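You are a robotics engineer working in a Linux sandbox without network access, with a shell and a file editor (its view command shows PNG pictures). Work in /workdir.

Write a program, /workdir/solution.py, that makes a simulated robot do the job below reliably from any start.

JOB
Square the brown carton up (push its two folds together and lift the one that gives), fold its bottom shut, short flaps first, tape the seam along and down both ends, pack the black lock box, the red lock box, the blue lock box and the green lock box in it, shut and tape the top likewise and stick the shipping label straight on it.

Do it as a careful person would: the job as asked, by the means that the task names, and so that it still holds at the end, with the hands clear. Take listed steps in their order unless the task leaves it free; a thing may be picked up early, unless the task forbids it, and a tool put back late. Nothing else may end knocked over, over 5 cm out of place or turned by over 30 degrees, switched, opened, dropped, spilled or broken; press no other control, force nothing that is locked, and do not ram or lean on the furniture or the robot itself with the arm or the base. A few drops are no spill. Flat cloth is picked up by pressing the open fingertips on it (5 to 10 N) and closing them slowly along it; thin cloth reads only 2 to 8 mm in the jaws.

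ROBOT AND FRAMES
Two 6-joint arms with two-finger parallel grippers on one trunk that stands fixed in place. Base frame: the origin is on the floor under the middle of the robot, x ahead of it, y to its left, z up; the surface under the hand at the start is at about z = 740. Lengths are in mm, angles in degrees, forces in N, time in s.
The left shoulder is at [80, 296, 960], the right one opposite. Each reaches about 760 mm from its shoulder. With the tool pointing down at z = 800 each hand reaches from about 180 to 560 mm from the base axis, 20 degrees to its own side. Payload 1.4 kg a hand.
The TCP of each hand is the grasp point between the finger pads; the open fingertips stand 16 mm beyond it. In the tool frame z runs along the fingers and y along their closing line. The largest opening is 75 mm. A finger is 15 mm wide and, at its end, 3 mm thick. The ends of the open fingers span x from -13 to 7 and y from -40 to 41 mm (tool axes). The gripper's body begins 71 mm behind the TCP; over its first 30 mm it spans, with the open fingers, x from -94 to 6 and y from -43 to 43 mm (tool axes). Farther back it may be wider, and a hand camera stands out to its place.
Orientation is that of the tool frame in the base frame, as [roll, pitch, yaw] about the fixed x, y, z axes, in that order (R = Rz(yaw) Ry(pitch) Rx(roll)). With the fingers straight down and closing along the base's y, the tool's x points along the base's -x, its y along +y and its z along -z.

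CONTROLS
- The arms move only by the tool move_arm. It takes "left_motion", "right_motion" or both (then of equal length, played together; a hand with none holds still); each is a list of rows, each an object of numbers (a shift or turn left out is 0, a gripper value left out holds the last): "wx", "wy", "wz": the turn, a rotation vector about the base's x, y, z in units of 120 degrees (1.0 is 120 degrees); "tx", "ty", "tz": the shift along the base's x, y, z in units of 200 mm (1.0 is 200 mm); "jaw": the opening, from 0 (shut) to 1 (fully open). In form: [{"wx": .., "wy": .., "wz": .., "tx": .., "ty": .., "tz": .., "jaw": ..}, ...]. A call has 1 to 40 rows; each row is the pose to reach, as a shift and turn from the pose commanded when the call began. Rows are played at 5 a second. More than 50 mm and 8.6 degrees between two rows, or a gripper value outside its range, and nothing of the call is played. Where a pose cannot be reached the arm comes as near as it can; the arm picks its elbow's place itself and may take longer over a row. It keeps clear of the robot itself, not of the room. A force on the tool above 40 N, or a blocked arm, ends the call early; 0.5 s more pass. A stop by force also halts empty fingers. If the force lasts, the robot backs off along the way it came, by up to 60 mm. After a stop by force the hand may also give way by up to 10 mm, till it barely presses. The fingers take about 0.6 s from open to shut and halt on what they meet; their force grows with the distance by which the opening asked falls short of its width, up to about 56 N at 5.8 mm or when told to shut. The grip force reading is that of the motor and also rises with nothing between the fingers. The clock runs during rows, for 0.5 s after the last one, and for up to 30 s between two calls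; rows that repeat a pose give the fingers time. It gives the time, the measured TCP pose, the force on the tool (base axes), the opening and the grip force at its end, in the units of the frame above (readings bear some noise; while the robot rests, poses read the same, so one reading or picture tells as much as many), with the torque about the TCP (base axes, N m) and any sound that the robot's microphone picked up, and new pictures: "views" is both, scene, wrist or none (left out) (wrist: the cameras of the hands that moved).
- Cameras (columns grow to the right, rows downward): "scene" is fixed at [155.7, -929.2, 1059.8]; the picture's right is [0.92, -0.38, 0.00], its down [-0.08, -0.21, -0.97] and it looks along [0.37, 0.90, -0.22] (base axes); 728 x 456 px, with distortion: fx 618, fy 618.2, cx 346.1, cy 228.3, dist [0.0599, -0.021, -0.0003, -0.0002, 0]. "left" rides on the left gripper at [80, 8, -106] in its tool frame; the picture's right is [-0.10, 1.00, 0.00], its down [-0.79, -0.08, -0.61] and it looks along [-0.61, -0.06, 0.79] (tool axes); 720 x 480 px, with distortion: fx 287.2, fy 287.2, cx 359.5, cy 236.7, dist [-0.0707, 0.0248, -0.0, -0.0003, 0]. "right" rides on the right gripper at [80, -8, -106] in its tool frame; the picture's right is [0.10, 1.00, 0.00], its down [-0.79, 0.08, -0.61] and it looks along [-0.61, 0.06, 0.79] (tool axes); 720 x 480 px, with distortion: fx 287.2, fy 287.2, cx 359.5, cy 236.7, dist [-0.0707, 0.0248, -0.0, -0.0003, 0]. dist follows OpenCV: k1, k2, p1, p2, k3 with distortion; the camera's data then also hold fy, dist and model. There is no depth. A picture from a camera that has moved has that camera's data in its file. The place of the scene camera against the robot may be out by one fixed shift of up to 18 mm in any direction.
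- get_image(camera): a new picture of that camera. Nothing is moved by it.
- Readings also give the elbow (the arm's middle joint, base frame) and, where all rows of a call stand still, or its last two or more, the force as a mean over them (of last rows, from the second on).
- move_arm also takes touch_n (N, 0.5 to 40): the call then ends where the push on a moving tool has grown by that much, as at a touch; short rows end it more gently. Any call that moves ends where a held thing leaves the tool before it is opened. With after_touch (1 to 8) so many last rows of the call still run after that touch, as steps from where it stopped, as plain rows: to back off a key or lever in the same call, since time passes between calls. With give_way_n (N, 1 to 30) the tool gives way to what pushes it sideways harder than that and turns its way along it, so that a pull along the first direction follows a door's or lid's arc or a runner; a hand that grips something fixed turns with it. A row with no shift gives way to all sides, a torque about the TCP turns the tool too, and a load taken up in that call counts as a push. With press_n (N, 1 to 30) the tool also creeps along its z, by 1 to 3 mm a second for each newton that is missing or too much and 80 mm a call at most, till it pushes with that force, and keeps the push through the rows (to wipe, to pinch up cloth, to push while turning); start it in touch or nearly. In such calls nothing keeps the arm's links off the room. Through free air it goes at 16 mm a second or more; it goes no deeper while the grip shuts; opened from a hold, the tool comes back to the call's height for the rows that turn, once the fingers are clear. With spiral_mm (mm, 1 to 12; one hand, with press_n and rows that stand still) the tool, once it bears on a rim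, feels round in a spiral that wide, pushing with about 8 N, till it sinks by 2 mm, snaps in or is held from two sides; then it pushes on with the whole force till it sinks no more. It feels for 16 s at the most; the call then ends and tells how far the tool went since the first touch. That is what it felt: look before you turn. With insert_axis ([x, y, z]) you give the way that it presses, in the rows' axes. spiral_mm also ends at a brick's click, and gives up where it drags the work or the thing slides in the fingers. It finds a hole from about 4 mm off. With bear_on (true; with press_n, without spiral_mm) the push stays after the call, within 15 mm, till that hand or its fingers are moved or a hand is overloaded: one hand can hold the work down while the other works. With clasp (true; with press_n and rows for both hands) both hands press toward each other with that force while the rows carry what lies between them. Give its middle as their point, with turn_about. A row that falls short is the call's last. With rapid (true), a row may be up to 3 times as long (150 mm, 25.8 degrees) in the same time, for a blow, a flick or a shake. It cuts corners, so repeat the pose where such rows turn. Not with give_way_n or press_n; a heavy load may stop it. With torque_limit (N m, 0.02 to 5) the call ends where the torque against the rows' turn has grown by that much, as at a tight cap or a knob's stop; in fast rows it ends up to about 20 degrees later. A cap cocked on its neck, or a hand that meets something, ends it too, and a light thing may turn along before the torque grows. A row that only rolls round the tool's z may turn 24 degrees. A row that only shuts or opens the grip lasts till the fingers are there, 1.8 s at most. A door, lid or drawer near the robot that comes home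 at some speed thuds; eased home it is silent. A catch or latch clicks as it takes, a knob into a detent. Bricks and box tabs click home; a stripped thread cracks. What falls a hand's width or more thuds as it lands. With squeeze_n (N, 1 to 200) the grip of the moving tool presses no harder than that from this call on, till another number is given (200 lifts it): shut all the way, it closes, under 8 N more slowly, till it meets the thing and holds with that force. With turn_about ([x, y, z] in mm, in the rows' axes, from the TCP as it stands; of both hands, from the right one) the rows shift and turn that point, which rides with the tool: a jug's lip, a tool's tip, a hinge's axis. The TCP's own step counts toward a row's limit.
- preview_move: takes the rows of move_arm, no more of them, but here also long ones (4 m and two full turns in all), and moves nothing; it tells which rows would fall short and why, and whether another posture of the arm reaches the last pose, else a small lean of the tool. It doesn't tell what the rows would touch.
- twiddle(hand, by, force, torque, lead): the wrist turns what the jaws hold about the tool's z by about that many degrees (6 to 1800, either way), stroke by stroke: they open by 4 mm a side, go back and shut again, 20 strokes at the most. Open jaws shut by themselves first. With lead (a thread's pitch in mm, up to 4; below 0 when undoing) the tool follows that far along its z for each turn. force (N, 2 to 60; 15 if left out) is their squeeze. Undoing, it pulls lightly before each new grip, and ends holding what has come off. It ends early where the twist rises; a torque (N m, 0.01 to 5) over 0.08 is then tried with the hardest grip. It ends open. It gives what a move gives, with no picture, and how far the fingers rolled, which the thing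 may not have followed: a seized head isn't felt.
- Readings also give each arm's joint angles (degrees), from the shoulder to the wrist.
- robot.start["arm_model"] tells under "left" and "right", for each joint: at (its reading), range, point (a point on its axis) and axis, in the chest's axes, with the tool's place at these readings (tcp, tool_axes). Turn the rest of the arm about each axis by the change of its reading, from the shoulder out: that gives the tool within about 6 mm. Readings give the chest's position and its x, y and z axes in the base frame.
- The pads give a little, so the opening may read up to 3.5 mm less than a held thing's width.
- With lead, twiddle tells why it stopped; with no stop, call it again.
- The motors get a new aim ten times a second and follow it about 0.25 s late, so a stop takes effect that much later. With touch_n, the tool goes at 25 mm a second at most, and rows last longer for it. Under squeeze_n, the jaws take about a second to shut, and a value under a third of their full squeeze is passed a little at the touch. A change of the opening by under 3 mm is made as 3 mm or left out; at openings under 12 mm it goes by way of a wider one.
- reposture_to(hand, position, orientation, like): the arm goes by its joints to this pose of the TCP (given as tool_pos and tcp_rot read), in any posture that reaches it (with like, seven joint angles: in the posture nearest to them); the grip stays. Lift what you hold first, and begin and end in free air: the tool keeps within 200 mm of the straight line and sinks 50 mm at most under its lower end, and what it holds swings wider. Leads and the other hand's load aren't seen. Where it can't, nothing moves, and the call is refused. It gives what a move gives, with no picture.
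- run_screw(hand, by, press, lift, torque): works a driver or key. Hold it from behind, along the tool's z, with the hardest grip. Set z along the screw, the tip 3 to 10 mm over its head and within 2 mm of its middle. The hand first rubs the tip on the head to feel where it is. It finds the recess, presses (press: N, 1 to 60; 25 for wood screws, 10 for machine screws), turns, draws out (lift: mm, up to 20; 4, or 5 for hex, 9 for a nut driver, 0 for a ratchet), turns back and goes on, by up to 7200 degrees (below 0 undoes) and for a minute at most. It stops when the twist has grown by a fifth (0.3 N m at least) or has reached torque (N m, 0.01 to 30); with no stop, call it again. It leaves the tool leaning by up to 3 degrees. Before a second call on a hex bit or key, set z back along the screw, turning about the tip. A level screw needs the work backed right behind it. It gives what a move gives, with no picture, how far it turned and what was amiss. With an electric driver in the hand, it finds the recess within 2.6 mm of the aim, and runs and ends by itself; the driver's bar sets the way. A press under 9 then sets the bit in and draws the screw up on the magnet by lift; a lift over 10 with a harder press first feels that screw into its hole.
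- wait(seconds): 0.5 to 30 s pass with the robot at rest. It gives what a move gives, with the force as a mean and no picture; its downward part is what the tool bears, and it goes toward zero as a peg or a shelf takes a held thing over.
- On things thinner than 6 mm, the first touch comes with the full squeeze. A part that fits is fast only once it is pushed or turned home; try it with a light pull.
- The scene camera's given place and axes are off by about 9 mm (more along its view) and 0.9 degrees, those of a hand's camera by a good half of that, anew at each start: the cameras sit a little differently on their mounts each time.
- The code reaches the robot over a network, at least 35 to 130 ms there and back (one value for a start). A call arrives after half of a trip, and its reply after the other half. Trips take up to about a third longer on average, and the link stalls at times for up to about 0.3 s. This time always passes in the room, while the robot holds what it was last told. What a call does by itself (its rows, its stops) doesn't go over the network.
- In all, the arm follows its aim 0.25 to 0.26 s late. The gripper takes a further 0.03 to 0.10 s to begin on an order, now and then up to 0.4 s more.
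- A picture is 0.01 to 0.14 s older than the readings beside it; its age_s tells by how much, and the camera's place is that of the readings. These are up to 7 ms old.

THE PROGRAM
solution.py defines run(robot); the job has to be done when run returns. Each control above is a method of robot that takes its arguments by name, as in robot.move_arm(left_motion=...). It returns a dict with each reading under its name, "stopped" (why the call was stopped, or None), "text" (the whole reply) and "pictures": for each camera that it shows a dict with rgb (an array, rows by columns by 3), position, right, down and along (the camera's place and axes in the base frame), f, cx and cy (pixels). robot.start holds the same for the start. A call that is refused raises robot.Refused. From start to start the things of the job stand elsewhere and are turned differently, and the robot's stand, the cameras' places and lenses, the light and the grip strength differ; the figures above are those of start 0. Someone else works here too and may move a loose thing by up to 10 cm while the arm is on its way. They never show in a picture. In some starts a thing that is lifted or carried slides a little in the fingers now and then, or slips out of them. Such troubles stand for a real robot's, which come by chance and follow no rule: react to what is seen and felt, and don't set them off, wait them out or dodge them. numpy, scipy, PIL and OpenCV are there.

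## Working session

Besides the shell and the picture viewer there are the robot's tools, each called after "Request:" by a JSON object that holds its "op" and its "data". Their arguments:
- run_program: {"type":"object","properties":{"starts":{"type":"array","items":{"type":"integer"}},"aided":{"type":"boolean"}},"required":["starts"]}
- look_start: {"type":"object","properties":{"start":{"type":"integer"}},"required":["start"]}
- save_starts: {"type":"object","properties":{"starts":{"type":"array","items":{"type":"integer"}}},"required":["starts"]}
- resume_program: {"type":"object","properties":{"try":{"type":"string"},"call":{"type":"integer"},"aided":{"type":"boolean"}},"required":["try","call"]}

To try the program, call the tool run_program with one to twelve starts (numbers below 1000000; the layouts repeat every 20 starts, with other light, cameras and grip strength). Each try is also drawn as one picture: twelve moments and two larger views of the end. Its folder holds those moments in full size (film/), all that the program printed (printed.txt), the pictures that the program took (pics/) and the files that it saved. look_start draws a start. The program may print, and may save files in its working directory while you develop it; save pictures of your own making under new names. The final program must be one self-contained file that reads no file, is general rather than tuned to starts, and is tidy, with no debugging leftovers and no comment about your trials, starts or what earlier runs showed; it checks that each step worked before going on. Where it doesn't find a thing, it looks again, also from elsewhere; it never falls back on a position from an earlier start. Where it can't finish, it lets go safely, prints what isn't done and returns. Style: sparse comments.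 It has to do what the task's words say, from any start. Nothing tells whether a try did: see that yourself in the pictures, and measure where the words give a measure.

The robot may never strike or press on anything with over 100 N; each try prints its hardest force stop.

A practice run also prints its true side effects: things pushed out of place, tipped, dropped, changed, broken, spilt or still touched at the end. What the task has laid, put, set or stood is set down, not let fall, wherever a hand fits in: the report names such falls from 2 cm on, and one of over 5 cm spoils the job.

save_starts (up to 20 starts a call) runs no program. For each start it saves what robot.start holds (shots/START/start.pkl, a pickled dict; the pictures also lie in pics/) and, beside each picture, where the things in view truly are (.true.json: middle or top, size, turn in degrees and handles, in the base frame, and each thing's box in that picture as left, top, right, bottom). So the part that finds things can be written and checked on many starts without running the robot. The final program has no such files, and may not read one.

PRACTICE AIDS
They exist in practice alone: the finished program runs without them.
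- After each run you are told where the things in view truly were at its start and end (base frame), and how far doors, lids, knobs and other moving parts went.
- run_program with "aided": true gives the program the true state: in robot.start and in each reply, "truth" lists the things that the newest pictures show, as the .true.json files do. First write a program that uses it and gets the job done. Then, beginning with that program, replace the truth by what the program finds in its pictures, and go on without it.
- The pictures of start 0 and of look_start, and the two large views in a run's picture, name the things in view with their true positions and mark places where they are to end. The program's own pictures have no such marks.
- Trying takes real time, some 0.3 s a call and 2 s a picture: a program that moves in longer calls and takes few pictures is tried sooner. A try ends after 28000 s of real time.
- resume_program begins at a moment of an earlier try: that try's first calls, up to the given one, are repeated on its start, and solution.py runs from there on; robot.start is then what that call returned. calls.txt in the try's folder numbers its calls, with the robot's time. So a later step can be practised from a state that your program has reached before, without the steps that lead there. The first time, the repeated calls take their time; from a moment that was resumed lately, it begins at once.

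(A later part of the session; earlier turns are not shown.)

```bash
cd /workdir/dev; cat find.py boxes.py
```

```text
LONG, WIDE, TALL, FLAP, CARD = 223., 153., 91., 75., 3.5
SIDES = (0, 90, 180, 270)


def carton_pose(x, y, yaw, height=None):
    """The middle of the carton's walls, z toward the end that is worked on: standing, or (no height) lying with that end toward the robot."""
    if height is None:
        return pose([x, y, TABLE + (WIDE + CARD) / 2], turn(Z, yaw) @ turn(Y, -90))
    return pose([x, y, TABLE + height], turn(Z, yaw))


def flap_pose(side, angle):
    """A flap's frame in the carton's: origin on its crease, z toward its edge, x outward. Side is the wall's bearing."""
    across, up = (WIDE / 2, TALL / 2) if side % 180 == 0 else (LONG / 2, TALL / 2 - CARD)
    return pose(R=turn(Z, side)) @ pose([across, 0, up], turn(-Y, angle))


def outline(below):
    return np.transpose(combinations([-WIDE / 2 - 2, WIDE / 2 + 2], [-LONG / 2 - 2, LONG / 2 + 2], [-TALL / 2 - below, TALL / 2 + FLAP]))


def carton_blocks(K, flaps, below):
    blocks = {'carton inside': block(K, [-WIDE / 2, -LONG / 2, -TALL / 2 - below], [WIDE / 2, LONG / 2, TALL / 2])}
    for side, angle in zip(SIDES, flaps):
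        half = (LONG if side % 180 == 0 else WIDE) / 2
        blocks[f'carton wall {side}'] = block(K @ flap_pose(side, 0), [-2, -half, -TALL - below], [2, half, 0])
        blocks[f'carton flap {side:03}'] = block(K @ flap_pose(side, angle), [-2, 2 - half, 0], [2, half - 2, FLAP])
    return blocks


def carton_shape(lying, below, shut=False):
    """Values: x, y, yaw, how far the walls are out of square, and the angles of the four flaps."""
    def faces(p):
        c, s = np.cos(np.radians(p[3])), np.sin(np.radians(p[3]))
        out = []
        for side, angle in zip(SIDES, p[4:]):
            half, F = (LONG if side % 180 == 0 else WIDE) / 2, flap_pose(side, 0)
            low = F[2, 3] + TALL / 2 + below - CARD * (side % 180 > 0 and below == FLAP)
            out += [apply(F, rectangle(-low, 0, -half - 1.5, half + 1.5, CARD / 2)[:, ::-1]),
                    apply(flap_pose(side, angle), rectangle(0, FLAP, 2 - half, half - 2, CARD / 2 * shut)[:, ::-1])]
        K = shifted(carton_pose(*p[:3]), (c - 1) * WIDE / 2 * Z) if lying else carton_pose(*p[:3], TALL / 2 + below)
        return apply(K, np.array(out) @ np.array([[c, s, 0], Y, Z]))
    return Shape(faces, [like_card], 12, [30, 30, 15, 15 if lying else 3 if below == FLAP else .5] + [2 if shut else 12] * 4)


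LOOKS = ((330, 330, 1010, 0, 12, 0, 0), (300, 400, 1000, 40, 15, 0, 0), (330, 300, 980, -50, 20, 0, 0), (400, 330, 950, -75, 40, 0, 0),
         (380, 200, 930, -17, 5, 0, 100), (430, 200, 980, -20, 30, -25, 0), (500, 100, 940, -24, 45, 0, 90), (380, 60, 960, -30, 20, 10, 0),
         (320, 120, 1030, -10, 30, 0, 0), (420, 120, 960, 35, 25, 0, 0), (370, 40, 920, -40, 5, 0, -100), (480, 40, 940, -32, 45, 0, -90),
         (330, 240, 920, 0, 25, -30, 0), (370, 440, 990, 25, 5, 0, 0), (190, 530, 1020, 55, 2, 0, 0))
BOX = np.array([95., 56., 36.])
COLOURS = ('black', 'red', 'blue', 'green')


class Seeing(Body):
    """Knows where the things are, and looks for them."""

    def __init__(self, robot):
        super().__init__(robot)
        self.packed = []

    def seen(self, past_load=True):
        views = [self.view(h) for h in HANDS if h in self.reply.get('pictures', {})]
        for view in views:
            arm, other = self.arms[view.hand], self.other(view.hand)
            view.hide_balls(*other.balls(other.now))
            if past_load:
                view.hide_balls(apply(arm.now, arm.held[:, :3]), arm.held[:, 3] + 6)
        return views

    def sweep(self, looks):
        views = []
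        for i in range(len(looks)):
            goals = {}
            for h, k in (('right', i), ('left', (i + len(looks) // 2) % len(looks))):
                x, y, z, yaw, tilt, side, roll = looks[k]
                s = SIDE[h]
                T = pose([60, 300 * s, 0], turn(Z, -s * np.arange(0, 81, 4))) @ pose([x - 60, (y - 300) * s, z], facing(yaw * s, tilt, side * s, roll * s))
                goals[h] = T[np.argmax(block_gap(*self.arms[h].balls(T, 0), *self.blocks['wall']) > 5)]
            self.travel(**goals, hold=2, jaw={h: 0 for h in HANDS}, views='wrist')
            views += self.seen()
        return views

    def survey(self):
        """Pictures of the table from many sides, which also tell how the arms truly stand."""
        self.blocks['unknown'] = block(pose(), [-500, -900, 0], [900, 900, TABLE + 110])
        self.blocks['wall'] = block(pose(), [-500, 410, 0], [1500, 900, 2000])
        views = self.seen()
        for looks in (LOOKS, np.add(LOOKS, [-25, 10, -10, 8, 5, 0, 0])[::2]):
            views += self.sweep(looks)
            missing = self.take_stock(views) if calibrate(views, self.arms) else ['table']
            if not missing:
                del self.blocks['unknown']
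                self.find_gun()
                self.home = self.gun
                return views
        raise Failed('not found: ' + ', '.join(missing))

    def take_stock(self, views):
        def found(shape, z, middle, span, turns, least, count=1):
            plan = Plan(views, TABLE + z)
            fits = [shape.fit([plan], p) for p in shape.search([plan], np.array(middle, float), span, turns, count)]
            return [p for p, share, length in sorted(fits, key=lambda f: f[2]) if share > least], plan

        self.top = table_outline(Plan(views, TABLE, 3.))
        corners = cv2.approxPolyDP(self.top, 15, True)[:, 0].astype(float)
        for a, b in zip(corners, np.roll(corners, -1, 0)):
            if norm(b - a) > 200 and abs(wrap(bearing(b - a) - 160)) < 45:
                self.blocks['wall'] = block(place([*a, bearing(b - a)]), [-1500, -500, 0], [1500, -8, 2000])
        self.boxes, self.label, self.flat, self.gun = {}, None, None, None
        for p in found(LABEL_TOP, 75, [540, 80, -90], (320, 400), np.arange(-90, 90, 7.5), .85, 2)[0]:
            self.put_label(place(p))
        places, plan = found(BOX_TOP, 36, [480, 60, 0], (340, 420), np.arange(0, 180, 7.5), .85, 8)
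        for p in places:
            if self.label is None or norm(p[:2] - self.label[:2, 3]) > 75:
                self.put_box(box_colour([plan], place(p)), place(p))
        for p in found(FLAT_CARTON, 10, [420, -80, 0], 240, np.arange(-90, 90, 5), .65)[0]:
            self.put_flat(place(p))
        for p in found(GUN, 52, [350, -400, 0], (350, 300), np.arange(-90, 90, 6), .4, 2)[0]:
            self.put_gun(place(p))
        some = [v for v in views if v.hand == 'right'][::2]
        p, share, length = LEAFLET.fit(views, LEAFLET.search(some, np.array([680, -320, -110.]), (250, 330), np.arange(-60, 61, 6))[0])
        if share > .4:
            self.blocks['leaflet'] = block(place(p) @ pose(-98 * Y, turn(X, -30)), [-212, 0, -5], [212, 150, 302])
            self.leaflet = place(p)
        things = {'label': self.label, 'carton': self.flat, 'tape gun': self.gun, **{c + ' box': self.boxes.get(c) for c in COLOURS}}
        return [name for name, F in things.items() if F is None]

    def on_table(self, P):
        """How far inside the table's edge these points lie."""
        corners = self.top[:, 0].astype(float)
        inward = unit(np.roll(corners, -1, 0) - corners) @ [[0, 1], [-1, 0]]
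        return (P[..., :2] @ inward.T - (corners * inward).sum(1)).min(-1)

    def watch(self, target, hands=HANDS, far=330., rise=55., swing=0., skip=(), **options):
        """Pictures of a point, each from as near to the wanted distance and direction as there is room."""
        azimuth, height, roll, out = combinations(np.arange(-60, 61, 15), np.arange(35, 86, 10), np.arange(-60, 61, 20), [.7, .85, 1, 1.2])
        line, goals = turn(-Y, 17) @ Z, {}
        for h in hands:
            other, toward = self.other(h), bearing(target - [60, 300 * SIDE[h], 0])
            R = facing(toward + azimuth, 73 - height) @ turn(line, roll)
            T = pose(target, R) @ pose(-far * out[:, None] * line - [80, 8 * SIDE[h], -106])
            bonus = -np.abs(height - rise) / 3 - np.abs(azimuth - swing * SIDE[h]) / 8 - np.abs(roll) / 10 - 20 * np.abs(out - 1)
            with other.supposing(q=other.joints(goals[other.hand]) if goals else other.q):
                goals.update({h: T[i] for score, i in self.ranked(h, T[:, None], skip, None, bonus, False, 40, 40)[:1]})
        if not goals:
            return []
        self.travel(**goals, skip=skip, hold=2, views='wrist', **options)
        return self.seen()

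    def find(self, name, target, spot, views=(), hands=HANDS, far=330., **options):
        """What spot makes of the given pictures or, failing that, of new ones from several sides."""
        for look in (None, (far, 55, 0), (far + 70, 70, 30), (far + 100, 45, -30)):
            views = self.watch(target, hands, *look, **options) if look else views
            found = spot(views) if views else None
            if found is not None:
                return found
        raise Failed(f'the {name} cannot be found')

    def find_flat(self, views=()):
        """Like the other finders: true where the thing is still near the place that it was known at."""
        C, spot = self.flat, lambda views: FLAT_CARTON.spot(views, placing(self.flat), (.65, 450))
        self.put_flat(place(self.find('flat carton', apply(C, -75 * Y), spot, views, far=380.)))
        return near(C, self.flat, 12, 4)

    def find_box(self, colour, views=(), hands=HANDS):
        B = self.boxes[colour]
        spot = lambda views: BOX_TOP.spot(views, placing(B), (.8, 130), 130, np.arange(-90, 90, 7.5), lambda p: box_colour(views, place(p)) == colour)
        self.put_box(colour, place(self.find(colour + ' box', apply(B, 36 * Z), spot, views, hands)))
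        return near(B, self.boxes[colour], 12, 8)

    def find_gun(self, views=()):
        F = self.gun
        if not (views and GUN.stays(views, placing(F))):
            spot = lambda views: GUN.spot(views, placing(F), (.65, 300), turns=np.arange(-120, 121, 6))
            self.put_gun(place(self.find('tape gun', apply(F, [-30, 0, 40]), spot, (), ('right',), 300.)))
        return near(F, self.gun, 10, 5)

    def find_carton(self, views=(), hands=HANDS, **options):
        K, shut = self.carton, min(self.flaps.values()) > 80
        lying = K[2, 2] < .5
        guess = [*K[:2, 3], bearing(K[:3, 1]) - 90, self.shear, *self.flaps.values()]
        shape = self.shape = carton_shape(lying, self.below, shut)
        if not (views and shape.stays(views, guess)):
            p = self.find('carton', K[:3, 3], lambda views: shape.spot(views, guess, (.55, 400)), (), hands, 380., **options)
            self.shear = p[3]
            self.put_carton(carton_pose(*p[:3], None if lying else TALL / 2 + self.below), p[4:], self.below)
        return near(K, self.carton, 10, 4)

    def arrive(self, goals, find, **options):
        """Travels to the goals and looks from there whether the thing to be handled is still in its place."""
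        self.travel(**goals, hold=2, views='wrist', **options)
        if not find(self.seen()):
            return False
        away = {h: T for h, T in goals.items() if not near(self.arms[h].goal, T, 5, 5)}
        if away:
            self.travel(**away, **options)
        return True

    def put_box(self, colour, B):
        self.boxes[colour] = B
        self.blocks[colour] = block(B, [-BOX[0] / 2, -BOX[1] / 2, 0], BOX * [.5, .5, 1])

    def put_gun(self, F):
        self.gun = F
        self.blocks['gun roll'] = block(F, [-19, -47, 0], [89, 61, 58])
        self.blocks['gun handle'] = block(F, [-153, -31, 0], [0, -7, 48])
        self.blocks['gun head'] = block(F, [60, -64, 0], [154, -20, 58])

    def put_label(self, F):
        self.label = F
        self.blocks['feeder'] = block(F, [-60, -33, 0], [60, 86, 75])
        self.blocks['label'] = block(F, [-38, -57, 72], [38, 57, 76])

    def put_flat(self, C):
        self.flat = C
        self.blocks['carton'] = block(C, [-122, -262, 0], [122, 112, 13])

    def put_carton(self, K, flaps=(0, 0, 0, 0), below=FLAP):
        self.carton, self.flaps, self.below = K, dict(zip(SIDES, flaps)), below
        self.blocks.pop('carton', None)
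        self.blocks.update(carton_blocks(K, flaps, below))


BOX_MASS = .2
BOX_BALLS = np.array([[x, y, 18, 18] for x in (-30, 0, 30) for y in (-10, 10)] +
                     [[x, y, z, 5] for x in (-43, 0, 43) for y in (-23.5, 23.5) for z in (5, 31)])


def box_grip(lean, offset, way_round=0, depth=17):
    """The tool in a box's frame, its fingers on the long sides."""
    lean, offset, way_round, depth = np.broadcast_arrays(lean, offset, way_round, depth)
    return pose(R=turn(Z, way_round)) @ tip_at(np.stack([offset, 0 * offset, BOX[2] - depth], -1), turn(-Y, lean) @ axes(-Z, x=X))


def over(T):
    """Short ways down to these tool poses."""
    return np.stack([shifted(T @ pose(-35 * Z), 25 * Z), shifted(T, 24 * Z), T], -3)


def askew(side):
    return pose(18 * Z, turn(X, side)) @ pose(-18 * Z)


class Boxes(Seeing):
    """Finds room on the table and moves the lock boxes."""

    def room_for(self, F, lo, hi, skip):
        """How far a footprint at the places F stays from the other things."""
        P = apply(F[..., None, :, :], ring(rectangle(lo[0], hi[0], lo[1], hi[1], 12), 10))
        return np.min([block_gap(P, 0, *b) for name, b in self.blocks.items() if not name.startswith(('table', *skip))], 0)

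    def box_gap(self, B, blocks):
        P = apply(B[..., None, :, :], BOX_BALLS[:, :3])
        return np.min([block_gap(P, BOX_BALLS[:, 3], *b) for b in blocks], 0)

    def choose_work_place(self):
        """Where the carton is to stand, and what has to stay free for it."""
        x, y, yaw = combinations([410, 425, 440], np.arange(-165, -84, 10), [39])
        F = pose(np.c_[x, y, 0 * x + TABLE], turn(Z, yaw))
        skip = ('carton', 'platform', *COLOURS)
        room = np.minimum(self.room_for(F, [-90, -120], [155, 120], skip), 50) + np.minimum(self.room_for(F, [-30, -200], [30, 0], (*skip, 'gun')), 50)
        edge = self.on_table(apply(F[:, None], rectangle(-90, 90, -115, 115))).min(1)
        self.work = F[np.argmax(room + np.minimum(edge, 20) * 3 - np.hypot(x - 425, y + 135) / 3)]
        self.zone = block(self.work, [-95, -125, 0], [155, 125, 36])
        print('work', placing(self.work), room.max(), edge.max())
        self.make_room([self.zone])

    def make_room(self, blocks):
        for colour in sorted(set(COLOURS) & set(self.blocks), key=lambda c: self.box_gap(self.boxes[c], blocks)):
            if self.box_gap(self.boxes[colour], blocks) < 5:
                self.move_box(colour, self.free_places(colour, blocks))

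    def free_places(self, colour, avoid=(), grip=None):
        """Places for a box on the table, best first; with a grip, those at which the right hand can take it so."""
        x, y, yaw = combinations(np.arange(235, 690, 25), np.arange(-385, 400, 25), np.arange(0, 360 if grip is not None else 180, 20))
        B = pose(np.c_[x, y, 0 * x + TABLE], turn(Z, yaw))
        room = self.box_gap(B, [self.zone, *avoid] + [b for name, b in self.blocks.items() if name not in ('table', colour)])
        sides = self.box_gap(B[:, None] @ pose([[0, 30, 0], [0, -30, 0]]), [b for name, b in self.blocks.items() if name not in ('table', colour)]).min(1)
        usable = (room > 18) & (sides > 0) & (self.on_table(B[:, :3, 3]) > 60)
        B, bonus = B[usable], np.minimum(room, 50)[usable] / 10
        if grip is None:
            handy = [np.abs(norm(B[:, :2, 3] - [60, 300 * SIDE[h]], axis=1) - 380) / 40 + np.abs(B[:, 1, 3] - 150) / 60 - bonus for h in HANDS]
            return B[np.transpose([np.argsort(cost)[:160:4] for cost in handy]).ravel()]
        return B[[i for score, i in self.ranked('right', over(B @ grip), (colour, 'table'), 75, bonus + np.minimum(B[:, 1, 3], 0) / 25)[:120:2]]]

    def hold_box(self, h, grip):
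        self.grip = grip
        self.arms[h].hold(grip, BOX_BALLS, 18 * Z, BOX_MASS)

    def take_box(self, h, colour, grip, side=0):
        """False where the box is no longer where it was, or is missed."""
        arm, above = self.arms[h], over(self.boxes[colour] @ askew(side) @ grip)[0]
        if not self.arrive({h: above}, lambda views: self.find_box(colour, views), jaw={h: 75}):
            return False
        way = over(self.boxes[colour] @ askew(side) @ grip)
        self.go(**{h: way[1:]}, speed=60, hold=1)
        self.stay(h, jaw={h: 0}, hold=4, squeeze_n=20)
        if not 51 < arm.width < 59:
            self.stay(h, jaw={h: 75}, hold=2)
            self.go(**{h: way[1::-1]}, speed=70)
            return False
        del self.blocks[colour]
        self.carrying = colour
        self.hold_box(h, grip)
        self.go(**{h: way[1::-1]}, speed=70, hold=1, views='wrist')
        return self.check_box(h, colour)

    def check_box(self, h, colour):
        """Looks how the box sits in the fingers. False where it has left them."""
        arm = self.arms[h]
        B = arm.now @ inv(self.grip)
        if arm.width < 45:
            arm.drop()
            self.carrying = None
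            self.put_box(colour, place(placing(B)))
            self.find_box(colour)
            return False
        seen, share, length = BOX_TOP.carried(self.seen(False)[0], B, [10, 1.5, 5, 1.5, 6, 1.5], [[x, 0, z, 0, 0, 0] for x in (0, -8, 8) for z in (0, -6)])
        print('   in hand', colour, (inv(B) @ seen)[:3, 3], rotvec((inv(B) @ seen)[:3, :3]), round(share, 2), round(length))
        if share > .8 and length > 100:
            along = B @ pose(apply(inv(B) @ seen, 36 * Z) * X)
            self.hold_box(h, inv(along if near(along @ pose(36 * Z), seen @ pose(36 * Z), 4, 4) else seen) @ arm.now)
        self.show_box(h, colour)
        return True

    def plan_move(self, colour, places):
        lean, offset, way_round, side = combinations(np.arange(-60, 61, 10), [-20, 0, 20], [0, 180], [-24, -16, -8, 0, 8, 16, 24])
        grips = box_grip(lean, offset, way_round, 20)
        ease = -np.abs(side) - np.abs(lean) / 15 - np.abs(offset) / 10
        options = []
        for h in HANDS:
            found = self.ranked(h, over(self.boxes[colour] @ askew(side) @ grips), (colour, 'table'), 75, ease, False, 8)
            if not found or not len(places):
                continue
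            score, i = np.array(found[:40]).T
            k, j = combinations(np.arange(len(i)), np.arange(2 * len(places)))
            i, goals = i.astype(int)[k], places[j // 2] @ pose(R=turn(Z, 180. * (j % 2)))
            options += [(s, h, grips[i[n]], side[i[n]], goals[n])
                        for s, n in self.ranked(h, over(goals @ grips[i]), (colour, 'table'), 70, score[k] - j / 24, False, count=20)[:1]]
        if not options:
            raise Failed(f'no way to move the {colour} box')
        return max(options, key=lambda o: o[0])

    def move_box(self, colour, places):
        """Sets a box down at one of these places, the earlier the better."""
        for attempt in range(5):
            self.park(*HANDS)
            score, h, grip, side, goal = self.plan_move(colour, places)
            print('move', colour, h, score, side, placing(goal))
            if self.take_box(h, colour, grip, side) and self.set_box(h, colour, goal):
                return
        raise Failed(f'the {colour} box cannot be taken')

    def set_box(self, h, colour, goal):
        self.travel(**{h: over(goal @ self.grip)[0]}, views='wrist')
        if not self.check_box(h, colour):
            return False
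        way = over(goal @ self.grip)
        self.go(**{h: way[1:]}, speed=50, hold=1)
        self.release(h, 75)
        self.put_box(colour, goal)
        self.go(**{h: way[1::-1]}, speed=80, hold=1, views='wrist')
        self.find_box(colour, self.seen())
        return True

    def put_away(self):
        """Sets the box in the hand back where it was taken."""
        h = next(h for h, arm in self.arms.items() if arm.load)
        self.set_box(h, self.carrying, self.boxes[self.carrying])
```

```bash
cd /workdir/dev; cat job.py pack.py main.py
```

```text
FLAT_PLACE = np.array([465., -90, 0])


class Job(Boxes):
    def on_wall(self, angle, x, R):
        """The fingertips under the fold that rises, in the flat carton's frame."""
        angle = np.asarray(angle, float)
        c, s = np.cos(np.radians(angle)), np.sin(np.radians(angle))
        r, out = np.interp(angle, [0, 45, 90, 110], [154.5, 149, 142, 138]), np.interp(angle, [0, 6, 45, 90], [1, 6, 7, 6])
        p = np.stack([0 * c, -109.5 - r * c - out * s, 4 + r * s - out * c], -1)
        return tip_at(p + x * X, turn(X, np.interp(angle, [20, 90], [0, 10])) @ R)

    def plan_square(self, C):
        """A way for the left fingertips in between the layers and a place for the right ones, in the carton's frame."""
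        tilt, side, roll, y = combinations([28, 36, 45], np.arange(-50, 31, 10), [90, -90], [10, 40, 70, 95])
        way = np.array([[-136, 0, 40], [-136, 0, 0], [-114, 0, 0], [-112, 0, 3]]) + y[:, None, None] * Y
        pins = tip_at(way, facing(0, tilt, side, roll)[:, None])
        borne = np.flatnonzero(self.on_table(apply(C, way[:, -1])) > 8)
        bonus = 4 * (roll > 0) - tilt / 10 - np.abs(side + 15) / 8 - np.abs(y - 40) / 30
        left = self.ranked('left', C @ pins[borne], ('carton', 'table'), 0, bonus[borne], count=40)
        tilt, side, yaw, x = combinations([-10, 0, 10, 20, 30, 40], [3, 10], [-30, -15, 0, 15, 30], [-30, -15, 0, 15, 30])
        R = facing(yaw, tilt, side)
        arcs = self.on_wall([0, 10, 30, 60, 90, 115, 135], x[:, None, None], R[:, None])
        arcs[:, 0, 1, 3] -= 6
        right = self.ranked('right', C @ arcs, ('carton', 'table'), 0, -np.abs(yaw) / 6 - np.abs(tilt - 10) / 12 - np.abs(x + 15) / 20, count=40)
        score, i, j = self.pair({'left': C @ pins[borne][:, [3] * 7], 'right': C @ arcs}, {'left': left, 'right': right})
        print('square', placing(C), left[:1], right[:1], score)
        return (pins[borne[i]], x[j], R[j]) if score > 18 and self.plan_stand(carton_pose(*placing(C) - [6, 0, 0])) else None

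    def flat_place(self):
        """A place to which the flat carton can be drawn and where there is room to square it up."""
        C, outline = self.flat, ([-122, -261], [122, 110], ('carton', 'platform'))
        moves = np.transpose(combinations(np.arange(-100, 221, 20), np.arange(-100, 161, 20), np.arange(-40, 41, 10)))
        goals = pose(apply(C, -75 * Y) + moves * [1, 1, 0], turn(Z, moves[:, 2]) @ C[:3, :3]) @ pose(75 * Y)
        room = self.room_for(goals, *outline)
        cost = norm(moves * [1, 1, 3], axis=1) / 2 + norm((np.array([placing(G) for G in goals]) - FLAT_PLACE) * [1, .7, 2.5], axis=1) - 3 * np.minimum(room, 25)
        usable = (room > 8) & (goals[:, 0, 3] > 430) & (self.on_table(apply(goals, [-122, 40, 0])) > 20)
        least = min(self.room_for(C, *outline) - 2, 8)
        free = (G for G in goals[usable][np.argsort(cost[usable])[:200]] if self.room_for(blend(C, G, np.linspace(0, 1, 8)), *outline).min() > least)
        return next((G for G, attempt in zip(free, range(8)) if self.plan_square(G)), None)

    def slide_flat(self):
        """Moves boxes that are in the way; then fingertips pressed on the flat carton draw it to a better place."""
        zone = block(place(FLAT_PLACE), [-150, -261, 0], [122, 110, 36])
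        order, blocks = sorted(COLOURS, key=lambda c: self.box_gap(self.boxes[c], [zone])), self.blocks
        for count in range(5):
            self.blocks = {name: b for name, b in blocks.items() if name not in order[:count]}
            G, self.blocks = self.flat_place(), blocks
            if G is not None:
                break
        else:
            raise Failed('no room to square the carton up')
        print('clear', order[:count])
        for colour in order[:count]:
            self.move_box(colour, self.free_places(colour, [block(G, [-190, -270, 0], [130, 150, 36])]))
        self.find_flat()
        C = self.flat
        tilt, way_round, x, y = combinations(np.arange(-20, 31, 10), [0, 30, -30, 60, -60, 90, -90], [-25, 0, 25, 50], [-110, -75, -40])
        holds = tip_at(np.c_[x, y, 0 * x + 8], facing(0, tilt, 0, way_round))
        ways = shifted(blend(C, G, [0, 0, .5, 1, 1]) @ holds[:, None], np.array([50, 0, 0, 0, 50])[:, None] * Z)
        found = [(score, h, i) for h in HANDS for score, i in self.ranked(h, ways, ('carton', 'table'), 70, -np.abs(tilt) / 5 - np.hypot(x, y + 75) / 15, False, count=20)]
        if not found:
            raise Failed('the flat carton is out of reach')
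        score, h, i = max(found)
        print('slide', placing(G), h, score, tilt[i], way_round[i], x[i], y[i])
        self.travel(**{h: ways[i, 0]}, jaw={h: 70})
        self.go(**{h: shifted(ways[i, 1], 3 * Z)}, speed=60)
        self.go(**{h: ways[i, 1]}, rows=4, push={h: -8 * Z})
        along = unit(ways[i, 3, :3, 3] - ways[i, 1, :3, 3] + 1e-6)
        self.stay(h, push={h: 2 * along - 8 * Z})
        self.go(**{h: ways[i, 2:4]}, speed=40, spin=15, hold=1)
        self.state(self.arms[h].exerted())
        self.stay(h, push={h: 0 * Z})
        self.go(**{h: ways[i, 4]})
        self.put_flat(G)

    def pin_down(self, pin, height):
        """The left fingertips feel for the table, then slide in over the lower layer. False where they have missed it."""
        self.go(left=pin[0], speed=60)
        self.go(left=shifted(pin[1], 5 * Z), speed=50)
        self.go(left=pin[1], rows=4, push={'left': -12 * Z})
        table = self.left.tip[2]
        lift = (np.clip(table - TABLE, -1, 4) + height) * Z
        self.go(left=shifted(pin[1], lift + 4 * Z), rows=3, push={'left': 0 * Z})
        self.go(left=shifted(pin[1], lift), hold=1)
        z1 = self.left.tip[2]
        self.go(left=shifted(pin[2], lift), speed=25)
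        z2 = self.left.tip[2]
        self.go(left=pin[3], rows=4, push={'left': -12 * Z})
        print('pin', height, round(table - TABLE, 1), np.array([z1, z2, self.left.tip[2]]) - table, apply(inv(self.flat), self.left.tip))
        return 1.5 < self.left.tip[2] - table < 7.5

    def raise_walls(self, x, R, toward):
        """Lifts the far fold, over the upright until the walls stay square. False where they do not follow."""
        C, shape, squared = self.flat, carton_shape(True, FLAP), False
        at = lambda *angles: C @ self.on_wall(angles, x, R)
        start = shifted(at(0)[0], -6 * C[:3, 1])
        self.go(right=start, speed=60)
        self.go(right=at(0), speed=10, push={'right': 4 * unit((toward - start[:3, 3]) * [1, 1, 0])})
        self.go(right=at(6, 12, 20, 30), speed=35)
        self.go(right=at(40, 50, 60), speed=60, push={'right': C[:3, 1]})
        self.state()
        for hold in (55, 90, 120):
            self.go(right=at(*np.linspace(60, 138, 8)[1:]), speed=110, hold=hold, push={'right': -Z})
            self.go(left=self.left.goal, right=at(*np.linspace(138, 60, 8)[1:]), speed=70, hold=2, push={'right': 0 * Z}, views='wrist')
            views = self.seen()
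            fits = [shape.fit(views, [*placing(C @ pose(WIDE / 2 * np.sin(np.radians(s)) * Y)), s, 0, 0, 0, 0]) for s in range(-28, 21, 8)]
            p, share, length = max(fits, key=lambda f: f[1] * f[2])
            print('walls', p, share, length, self.wall_angle())
            squared = share > .55 and length > 600
            if not squared or p[3] > -2:
                break
        if squared:
            self.shear = p[3]
            self.put_carton(carton_pose(*p[:3]))
        return squared

    def square(self):
        """Holds the lower layer down and lifts the fold that gives."""
        heights = [4.5, 6, 3.5, 7, 5]
        for attempt in range(12):
            plan = self.plan_square(self.flat)
            if plan is None:
                self.slide_flat()
                self.find_flat()
                continue
            pin, x, R = plan
            goals = {'left': self.flat @ shifted(pin[0], 40 * Z), 'right': self.flat @ shifted(self.on_wall(0, x, R), [0, -6, 90])}
            if not self.arrive(goals, self.find_flat, jaw={h: 0 for h in HANDS}):
                continue
            pin = self.flat @ pin
            squared = self.pin_down(pin, heights[0]) and self.raise_walls(x, R, pin[3, :3, 3])
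            self.go(left=shifted(pin[3], -70 * pin[3, :3, 2]), right=self.above('right', 40), push={'left': 0 * Z})
            if squared:
                return self.find_carton()
            heights = np.roll(heights, -1)
            self.find_flat()
        raise Failed('the carton cannot be squared up')

    def on_flap(self, side, angles, along, R, r=62.):
        """Tool poses with the shut fingertips on the outside of a flap."""
        F = self.carton @ flap_pose(side, np.asarray(angles, float))
        return tip_at(apply(F, np.stack(np.broadcast_arrays(6., along, r), -1)), R, [-1.5, 0, 12])

    def plan_stand(self, K, below=FLAP, sag=4.):
        """The carton's way from lying to standing at the work place, the hand for it and that hand's way."""
        goal, t = carton_pose(*placing(self.work), TALL / 2 + below), np.linspace(0, 1, 9)[1:]
        start = bearing(K[:3, 1]) - 90
        y, swing, roll, off = combinations([-50, -25, 0, 25, 50], [-55, -45, -30, -15, 0, 15, 30, 45, 55], [90, -90], [0, -10, -20])
        path = pose(blend(K, goal, t)[:, :3, 3], turn(Z, start + np.interp(t, [.2, 1], [0, wrap(bearing(goal[:3, 0]) - start, 180)])) @ turn(Y, 90 * t - 90))
        path = shifted(path, (TABLE + np.interp(t, [.3, .6], [0, 15]) - apply(path[:, None], outline(below))[..., 2].min(-1))[:, None] * Z)
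        end = pose(goal[:3, 3], path[-1:, :3, :3])
        grips = pose(y[:, None] * Y + 54 * Z, turn(X, swing) @ DOWN @ turn(Z, roll))
        first = K @ pose(flap_pose(0, 0)[:3, 3]) @ pose(54 * Z, turn(-Y, off)) @ pose(-54 * Z) @ grips
        carried = np.r_[path, end, end] @ flap_pose(0, np.r_[np.interp(t, [0, .4], [-12, -sag]), -sag, 0]) @ grips[:, None]
        ways = np.concatenate([(first @ pose(-55 * Z))[:, None], first[:, None], carried, carried[:, -1:] @ pose(-45 * Z)], 1)
        flaps, found = [b for name, b in carton_blocks(K, (0, 0, 0, 0), below).items() if 'flap' in name], []
        for h in HANDS:
            free = np.flatnonzero(np.min([block_gap(*self.arms[h].balls(first, 30), *b) for b in flaps], 0) > 2)
            bonus = (off / 4 - np.abs(y) / 20 - np.abs(swing) / 20)[free]
            found += [(score, h, free[i]) for score, i in self.ranked(h, ways[free], ('carton', *COLOURS), 20, bonus, count=40)]
        score, h, i = max(found, default=(-99, None, 0))
        self.info = round(score, 1), y[i], swing[i], roll[i], off[i]
        return (path, h, ways[i]) if score > -3 else None

    def stand_up(self):
        """Takes the lying carton by its upper long flap, lets it swing under the hand and stands it at the work place."""
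        for attempt in range(6):
            plan = self.plan_stand(self.carton, self.below)
            if plan is None:
                raise Failed('no way to stand the carton up')
            path, h, way = plan
            print('stand', h, self.info)
            swept = [block(K, *outline(self.below)[[0, -1]]) for K in path]
            print('   swept', {n[:8]: round(min(block_gap(apply(b[0], self.corners(b[1])), 0, *s) for s in swept)) for n, b in self.blocks.items() if n.startswith(('gun', 'feeder', *COLOURS))})
            self.make_room(swept)
            self.park(self.other(h).hand)
            if not self.arrive({h: way[0]}, self.find_carton, jaw={h: 36}):
                continue
            self.go(**{h: way[1]}, speed=60)
            self.stay(h, jaw={h: 0}, hold=4, squeeze_n=25)
            if 1 < self.arms[h].width < 6:
                self.go(**{h: way[2:-3]}, speed=100, spin=30, hold=3)
                self.go(**{h: way[-3]}, speed=30)
                self.go(**{h: way[-2]}, spin=20, hold=2)
                self.state(self.arms[h].width)
                self.put_carton(carton_pose(*placing(self.work), TALL / 2 + self.below), below=self.below)
            self.stay(h, jaw={h: 36}, hold=3)
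            self.go(**{h: self.arms[h].goal @ pose(-45 * Z)}, speed=80)
            self.find_carton()
            if self.carton[2, 2] > .5:
                return
        raise Failed('the carton does not stand up')

    def corners(self, half):
        return np.transpose(combinations(*[np.linspace(-a, a, 5) for a in half]))


TIP_CORNERS = np.array([[x, y, 16.] for x in (-7, 6.5) for y in (-3, 3)])


SLOTS = ((False, 1), (False, -1), (True, 1), (True, -1))


class PackJob(FoldJob):
    def lay_down(self, goal, force=11., pivot=np.array([-48., 0, 0])):
        """Lifts the standing carton between two fingertips, so that it swings over, and lays it down with its open end near."""
        K = self.carton
        first, last = K @ pose(pivot), goal @ pose([-pivot[0], 0, -pivot[2]], turn(Y, 90))
        path = blend(first, last, [0, .3, .4, 1, 1])
        path[1:-1, 2, 3] = TABLE + np.array([160, 182, 140])
        azimuth, tilt, roll = combinations(np.arange(-60, 61, 15), np.arange(30, 59, 7), np.arange(0, 360, 15))
        ways, ranks, points = {}, {}, {}
        for h, s in SIDE.items():
            R = facing(azimuth - 90 * s, tilt, 0, roll)
            depth = s * R[:, 1] @ TIP_CORNERS.T
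            points[h], depth = TIP_CORNERS[depth.argmin(1)], np.sort(depth, 1)
            holds = tip_at(s * LONG / 2 * Y, R, points[h])
            ways[h] = path[[0, 0, 1, 2, 3, 4, 4]] @ shifted(holds[:, None], s * np.array([25, 0, 0, 0, 0, 0, 25])[:, None] * Y)
            body = hand_balls(h, 0)
            off = s * apply(holds[:, None], body[:, :3])[..., 1] - body[:, 3] - LONG / 2
            free = np.flatnonzero((off > .1 * (16 - body[:, 2]) - 4).all(1))
            bonus = 6 * np.minimum(depth[:, 1] - depth[:, 0], 1.5) - np.abs(azimuth) / 20
            ranks[h] = [(score, free[i]) for score, i in self.ranked(h, ways[h][free], 'carton', 0, bonus[free], count=40)]
        score, *chosen = self.pair(ways, ranks)
        if chosen[0] is None:
            raise Failed('no hold to turn the carton over by')
        print('lay', score, [(azimuth[i], tilt[i], roll[i]) for i in chosen], [r[0] for r in ranks.values()])
        at = lambda k: {h: ways[h][i, k] for h, i in zip(HANDS, chosen)}
        inward = lambda F, n: {h: -n * s * F[:3, 1] for h, s in SIDE.items()}
        if not self.arrive(at(0), self.find_carton, jaw={h: 0 for h in HANDS}):
            return
        for h, i in zip(HANDS, chosen):
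            self.arms[h].point = points[h][i]
        self.go(**at(1), speed=25)
        self.go(**at(1), rows=8, push=inward(first, force), hold=1)
        self.go(**at([2, 3]), speed=25, push=inward(path[2], force), hold=8)
        self.go(**at([4, 5]), speed=30, push=inward(last, force))
        self.go(**at(5), rows=6, push=inward(last, 0))
        self.go(**at(6), speed=50)
        self.state()
        self.left.point = self.right.point = TIP
        self.put_carton(goal, (0, 0, 0, 0), 2)
        self.end = 'top'
        self.find_carton()

    def turn_over(self):
        for attempt in range(4):
            if self.below < FLAP:
                return self.stand_up()
            self.make_room([self.zone])
            self.lay_down(carton_pose(*placing(self.work @ pose(36 * X))))
        raise Failed('the carton cannot be turned over')

    def inside(self, x, y, z, tilt, yaw):
        """A box in the carton, by its middle and that middle's height over the floor."""
        x, y, z, tilt, yaw = np.broadcast_arrays(x, y, z + FLOOR - TALL / 2 - self.below, tilt, yaw)
        return self.carton @ pose(np.stack([x, y, z], -1), turn(-Y, tilt) @ turn(Z, yaw)) @ pose(-18 * Z)

    def slot_ways(self, slot, grips):
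        """For each grip, the best way of lowering a box into a corner of the carton: score, grip and the box's way."""
        (far, end), arm = slot, self.right
        x, y, tilt, way_round = (a[:, None] for a in combinations([22, 28, 34] if far else [-18, -12, -6], [54] if end > 0 else np.arange(-60, -46, 3),
                                                                  [10, 15, 20] if far else [-4, 0, 4], [90, -90]))
        share = np.array([0, .35, .75, 1, 1])
        B = self.inside(x * share, y * (.6 + .4 * share), np.array([195, 145, 100, 62, 21]) + np.abs(tilt) / 2, 15 + (tilt - 15) * np.minimum(1.6 * share, 1), way_round)
        walls = [b for name, b in self.blocks.items() if name.startswith(('carton wall', 'carton flap', *self.packed))]
        loose = self.box_gap(B, walls).min(1)
        others = tuple(name for name in self.blocks if not name.startswith(('carton wall', 'carton flap', 'leaflet', *self.packed)))
        found = []
        for grip in grips:
            room = arm.room(B @ grip).min(1)
            i = np.flatnonzero(room > 1)
            if len(i):
                with arm.supposing(held=NOTHING):
                    gap = self.clearance('right', B[i] @ grip, others, 63, True).min(1)
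                score = np.minimum(gap, 7) + np.minimum(loose[i], 7) + np.minimum(room[i], 8) / 2 - np.abs(tilt[i, 0]) / 10 - x[i, 0] * (not far) / 8
                k = i[score.argmax()]
                found.append((score.max(), grip, B[k], np.array([gap[score.argmax()], loose[k], room[k], x[k, 0], y[k, 0], tilt[k, 0], way_round[k, 0]])))
        if not found:
            raise Failed('no way into the carton')
        return sorted(found, key=lambda f: -f[0])

    def draw_near(self, colour):
        """The shut fingers draw a box to the near wall."""
        x, y, z = apply(inv(self.carton), apply(self.boxes[colour], 18 * Z))
        tilt, lean, off, way_round = (a[:, None] for a in combinations([0, 4, 8, 12], np.arange(0, 25, 4), np.arange(-20, 21, 5), [90, -90]))
        tips = np.stack(np.broadcast_arrays([x + 20, x + 42, x + 42, -16, -6, -6], (y + off) * [.6, 1, 1, 1, 1, .6], z + np.array([150, 40, 6, 6, 40, 150])), -1)
        ways = self.carton @ tip_at(tips, turn(-Y, np.maximum(tilt, [8, 0, 0, 0, 0, 0])) @ turn(Z, way_round) @ turn(-Y, lean) @ axes(-Z, x=X))
        gap = self.clearance('right', ways, ('carton inside', colour), 0, True).min(1)
        aside = np.maximum(np.abs(off - way_round / 15) - 8, 0)[:, 0]
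        i = np.argmax(np.where(self.right.room(ways).min(1) > 1, np.minimum(gap, 6) - aside / 2, -99))
        print('draw', gap[i], [a[i, 0] for a in (tilt, lean, off, way_round)])
        self.travel(right=ways[i, 0], jaw={'right': 0})
        self.go(right=ways[i, 1:3], speed=90, hold=1)
        self.go(right=ways[i, 3], speed=35, push={'right': -self.carton[:3, 0]}, hold=2)
        self.state('drawn', apply(inv(self.carton), self.right.tip), self.right.exerted())
        self.go(right=ways[i, 4:], speed=110, push={'right': 0 * Z})
        self.put_box(colour, self.inside(-45, y, 18, 0, 90))

    def look_inside(self):
        """Finds the carton and the boxes in it anew. Gives those that are not seen lying flat on its floor."""
        before, unseen = inv(self.carton), set(self.packed)
        self.find_carton()
        K = self.carton
        for colour in self.packed:
            self.put_box(colour, K @ before @ self.boxes[colour])
        for look in ((250, 85, 0), (260, 75, 50), (260, 75, -50)):
            views = self.watch(apply(K, -10 * Z), ('right',), *look) if unseen else []
            for view in views:
                panels = [(K @ flap_pose(side, 0), K @ flap_pose(side, angle), (LONG if side % 180 == 0 else WIDE) / 2) for side, angle in self.flaps.items()]
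                view.hide(pose(), [np.r_[apply(W, [[0, -a, -TALL], [0, a, -TALL]]), apply(F, [[0, -a, FLAP], [0, a, FLAP]])]
                                   for W, F, a in panels if apply(inv(W), view.T[:3, 3])[0] > 0], 3)
            for colour in list(unseen) * len(views):
                B = self.boxes[colour]
                right = lambda p: box_colour(views, place(p, B[2, 3])) == colour and (np.abs(apply(inv(K), place(p)[:3, 3])[:2]) < [55, 85]).all()
                p = PACKED_TOP.spot(views, placing(B), (.75, 100), 50, np.arange(-30, 31, 7.5), right)
                print('   inside', self.count, colour, [(round(f[1], 2), round(f[2])) for f in PACKED_TOP.fits])
                if p is not None:
                    self.put_box(colour, place(p, B[2, 3]))
                    unseen.remove(colour)
        self.show_packed()
        return unseen

    def pack_box(self, colour, slot):
        lean, offset = combinations([16, 20, 24], [-28, -20, -12, -4, 4])
        for attempt in range(8):
            options = [(o[0] - abs(apply(o[1], TIP)[0]) / 30, o[1]) for o in self.slot_ways(slot, box_grip(lean, offset, 0, 16))]
            score, grips = map(np.array, zip(*sorted((o for o in options if o[0] > max(o[0] for o in options) - 1.5), key=lambda o: -o[0])))
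            both = (pose(R=turn(Z, [0, 180.]))[:, None] @ grips).reshape(-1, 4, 4)
            found = self.ranked('right', over(self.boxes[colour] @ both), (colour, 'table'), 75, np.tile(score, 2), most=10)
            if not found:
                self.move_box(colour, self.free_places(colour, [block(self.carton, *outline(self.below)[[0, -1]])], grips[0]))
                continue
            twin, i = divmod(found[0][1], len(grips))
            self.put_box(colour, self.boxes[colour] @ pose(R=turn(Z, 180. * twin)))
            self.park('left')
            if self.take_box('right', colour, grips[i]) and self.lower_box(colour, slot):
                return
        raise Failed(f'the {colour} box cannot be packed')

    def lower_box(self, colour, slot):
        """False where the box is lost on the way."""
        for attempt in range(4):
            score, grip, way, info = self.slot_ways(slot, [self.grip])[0]
            print('slot', colour, round(score, 1), info, apply(grip, TIP), rotvec(grip[:3, :3] @ axes(-Z, x=X).T))
            self.travel(right=way[0] @ grip, hold=1, views='wrist')
            if not self.check_box('right', colour):
                return False
            if self.find_carton(self.seen()) and near(grip, self.grip, 3, 3) and near(self.right.goal, way[0] @ grip, 5, 5):
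                break
        way = way @ self.grip
        self.go(right=way[1:4], speed=70, spin=25)
        self.go(right=way[4], speed=40, hold=1)
        self.show_box('right', colour)
        self.release('right', 63)
        self.put_box(colour, place(placing(way[4] @ inv(self.grip)), TABLE + FLOOR))
        self.packed.append(colour)
        self.go(right=way[3::-1], speed=110)
        self.state()
        return True

    def pack(self):
        for colour, slot in zip(COLOURS, SLOTS):
            if colour not in self.packed:
                self.pack_box(colour, slot)
                if not slot[0]:
                    self.draw_near(colour)
                print('unseen', self.look_inside())
        for colour in COLOURS:
            del self.blocks[colour]


class Packer(LabelJob):
    def let_go(self):
        """Takes the force off, backs both hands away and sets down what they hold."""
        self.stay(*HANDS, push={h: 0 * Z for h in HANDS}, hold=2)
        for h, arm in self.arms.items():
            arm.point = TIP
            if arm.load is None and .8 < arm.width < 8:
                self.stay(h, jaw={h: 26}, hold=2)
            for goal in (lambda: self.above(h, 15) @ pose(-25 * Z), lambda: self.above(h, 70)):
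                with suppress(Failed):
                    self.go(**{h: goal()}, speed=60)
        if self.carrying == 'gun':
            self.lay_gun(self.gun)
        elif self.carrying in COLOURS:
            self.put_away()
        self.park(*HANDS)

    def seal(self):
        """Folds the upper end shut and tapes it; once more where the tape broke or a flap springs up."""
        for attempt in range(2):
            self.ready_gun()
            self.find_carton()
            if self.is_shut():
                self.press_shut()
            else:
                self.fold_short()
                self.fold_long()
            self.fetch_gun()
            whole = self.tape()
            self.lay_gun(self.gun)
            self.find_carton()
            print('sealed', whole, self.is_shut())
            if whole and self.is_shut():
                return
        if not self.is_shut():
            raise Failed('the tape does not hold')

    def steps(self):
        return (('looking the table over', self.survey), ('making room', self.choose_work_place), ('squaring the carton up', self.square),
                ('standing it on end', self.stand_up), ('folding and taping the bottom', self.seal), ('turning it over', self.turn_over),
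                ('packing the boxes', self.pack), ('folding and taping the top', self.seal), ('putting the tape gun back', self.return_gun),
                ('labelling', self.put_label_on), ('clearing the hands', lambda: self.park(*HANDS)))

    def work_through(self, first=0, last=99):
        steps = self.steps()
        for k, (name, step) in list(enumerate(steps))[first:last]:
            for attempt in range(3):
                try:
                    self.stage = k
                    print('STEP', k, name, self.count, self.reply['time'], round(time.process_time()))
                    step()
                    break
                except (Failed, self.robot.Refused) as trouble:
                    print(f'TROUBLE with {name}: {trouble}', self.count)
                    with suppress(Failed, self.robot.Refused):
                        self.let_go()
            else:
                return print('Not done: ' + ', '.join(name for name, step in steps[k:]))
        print('DONE', self.count, self.reply['time'])
```

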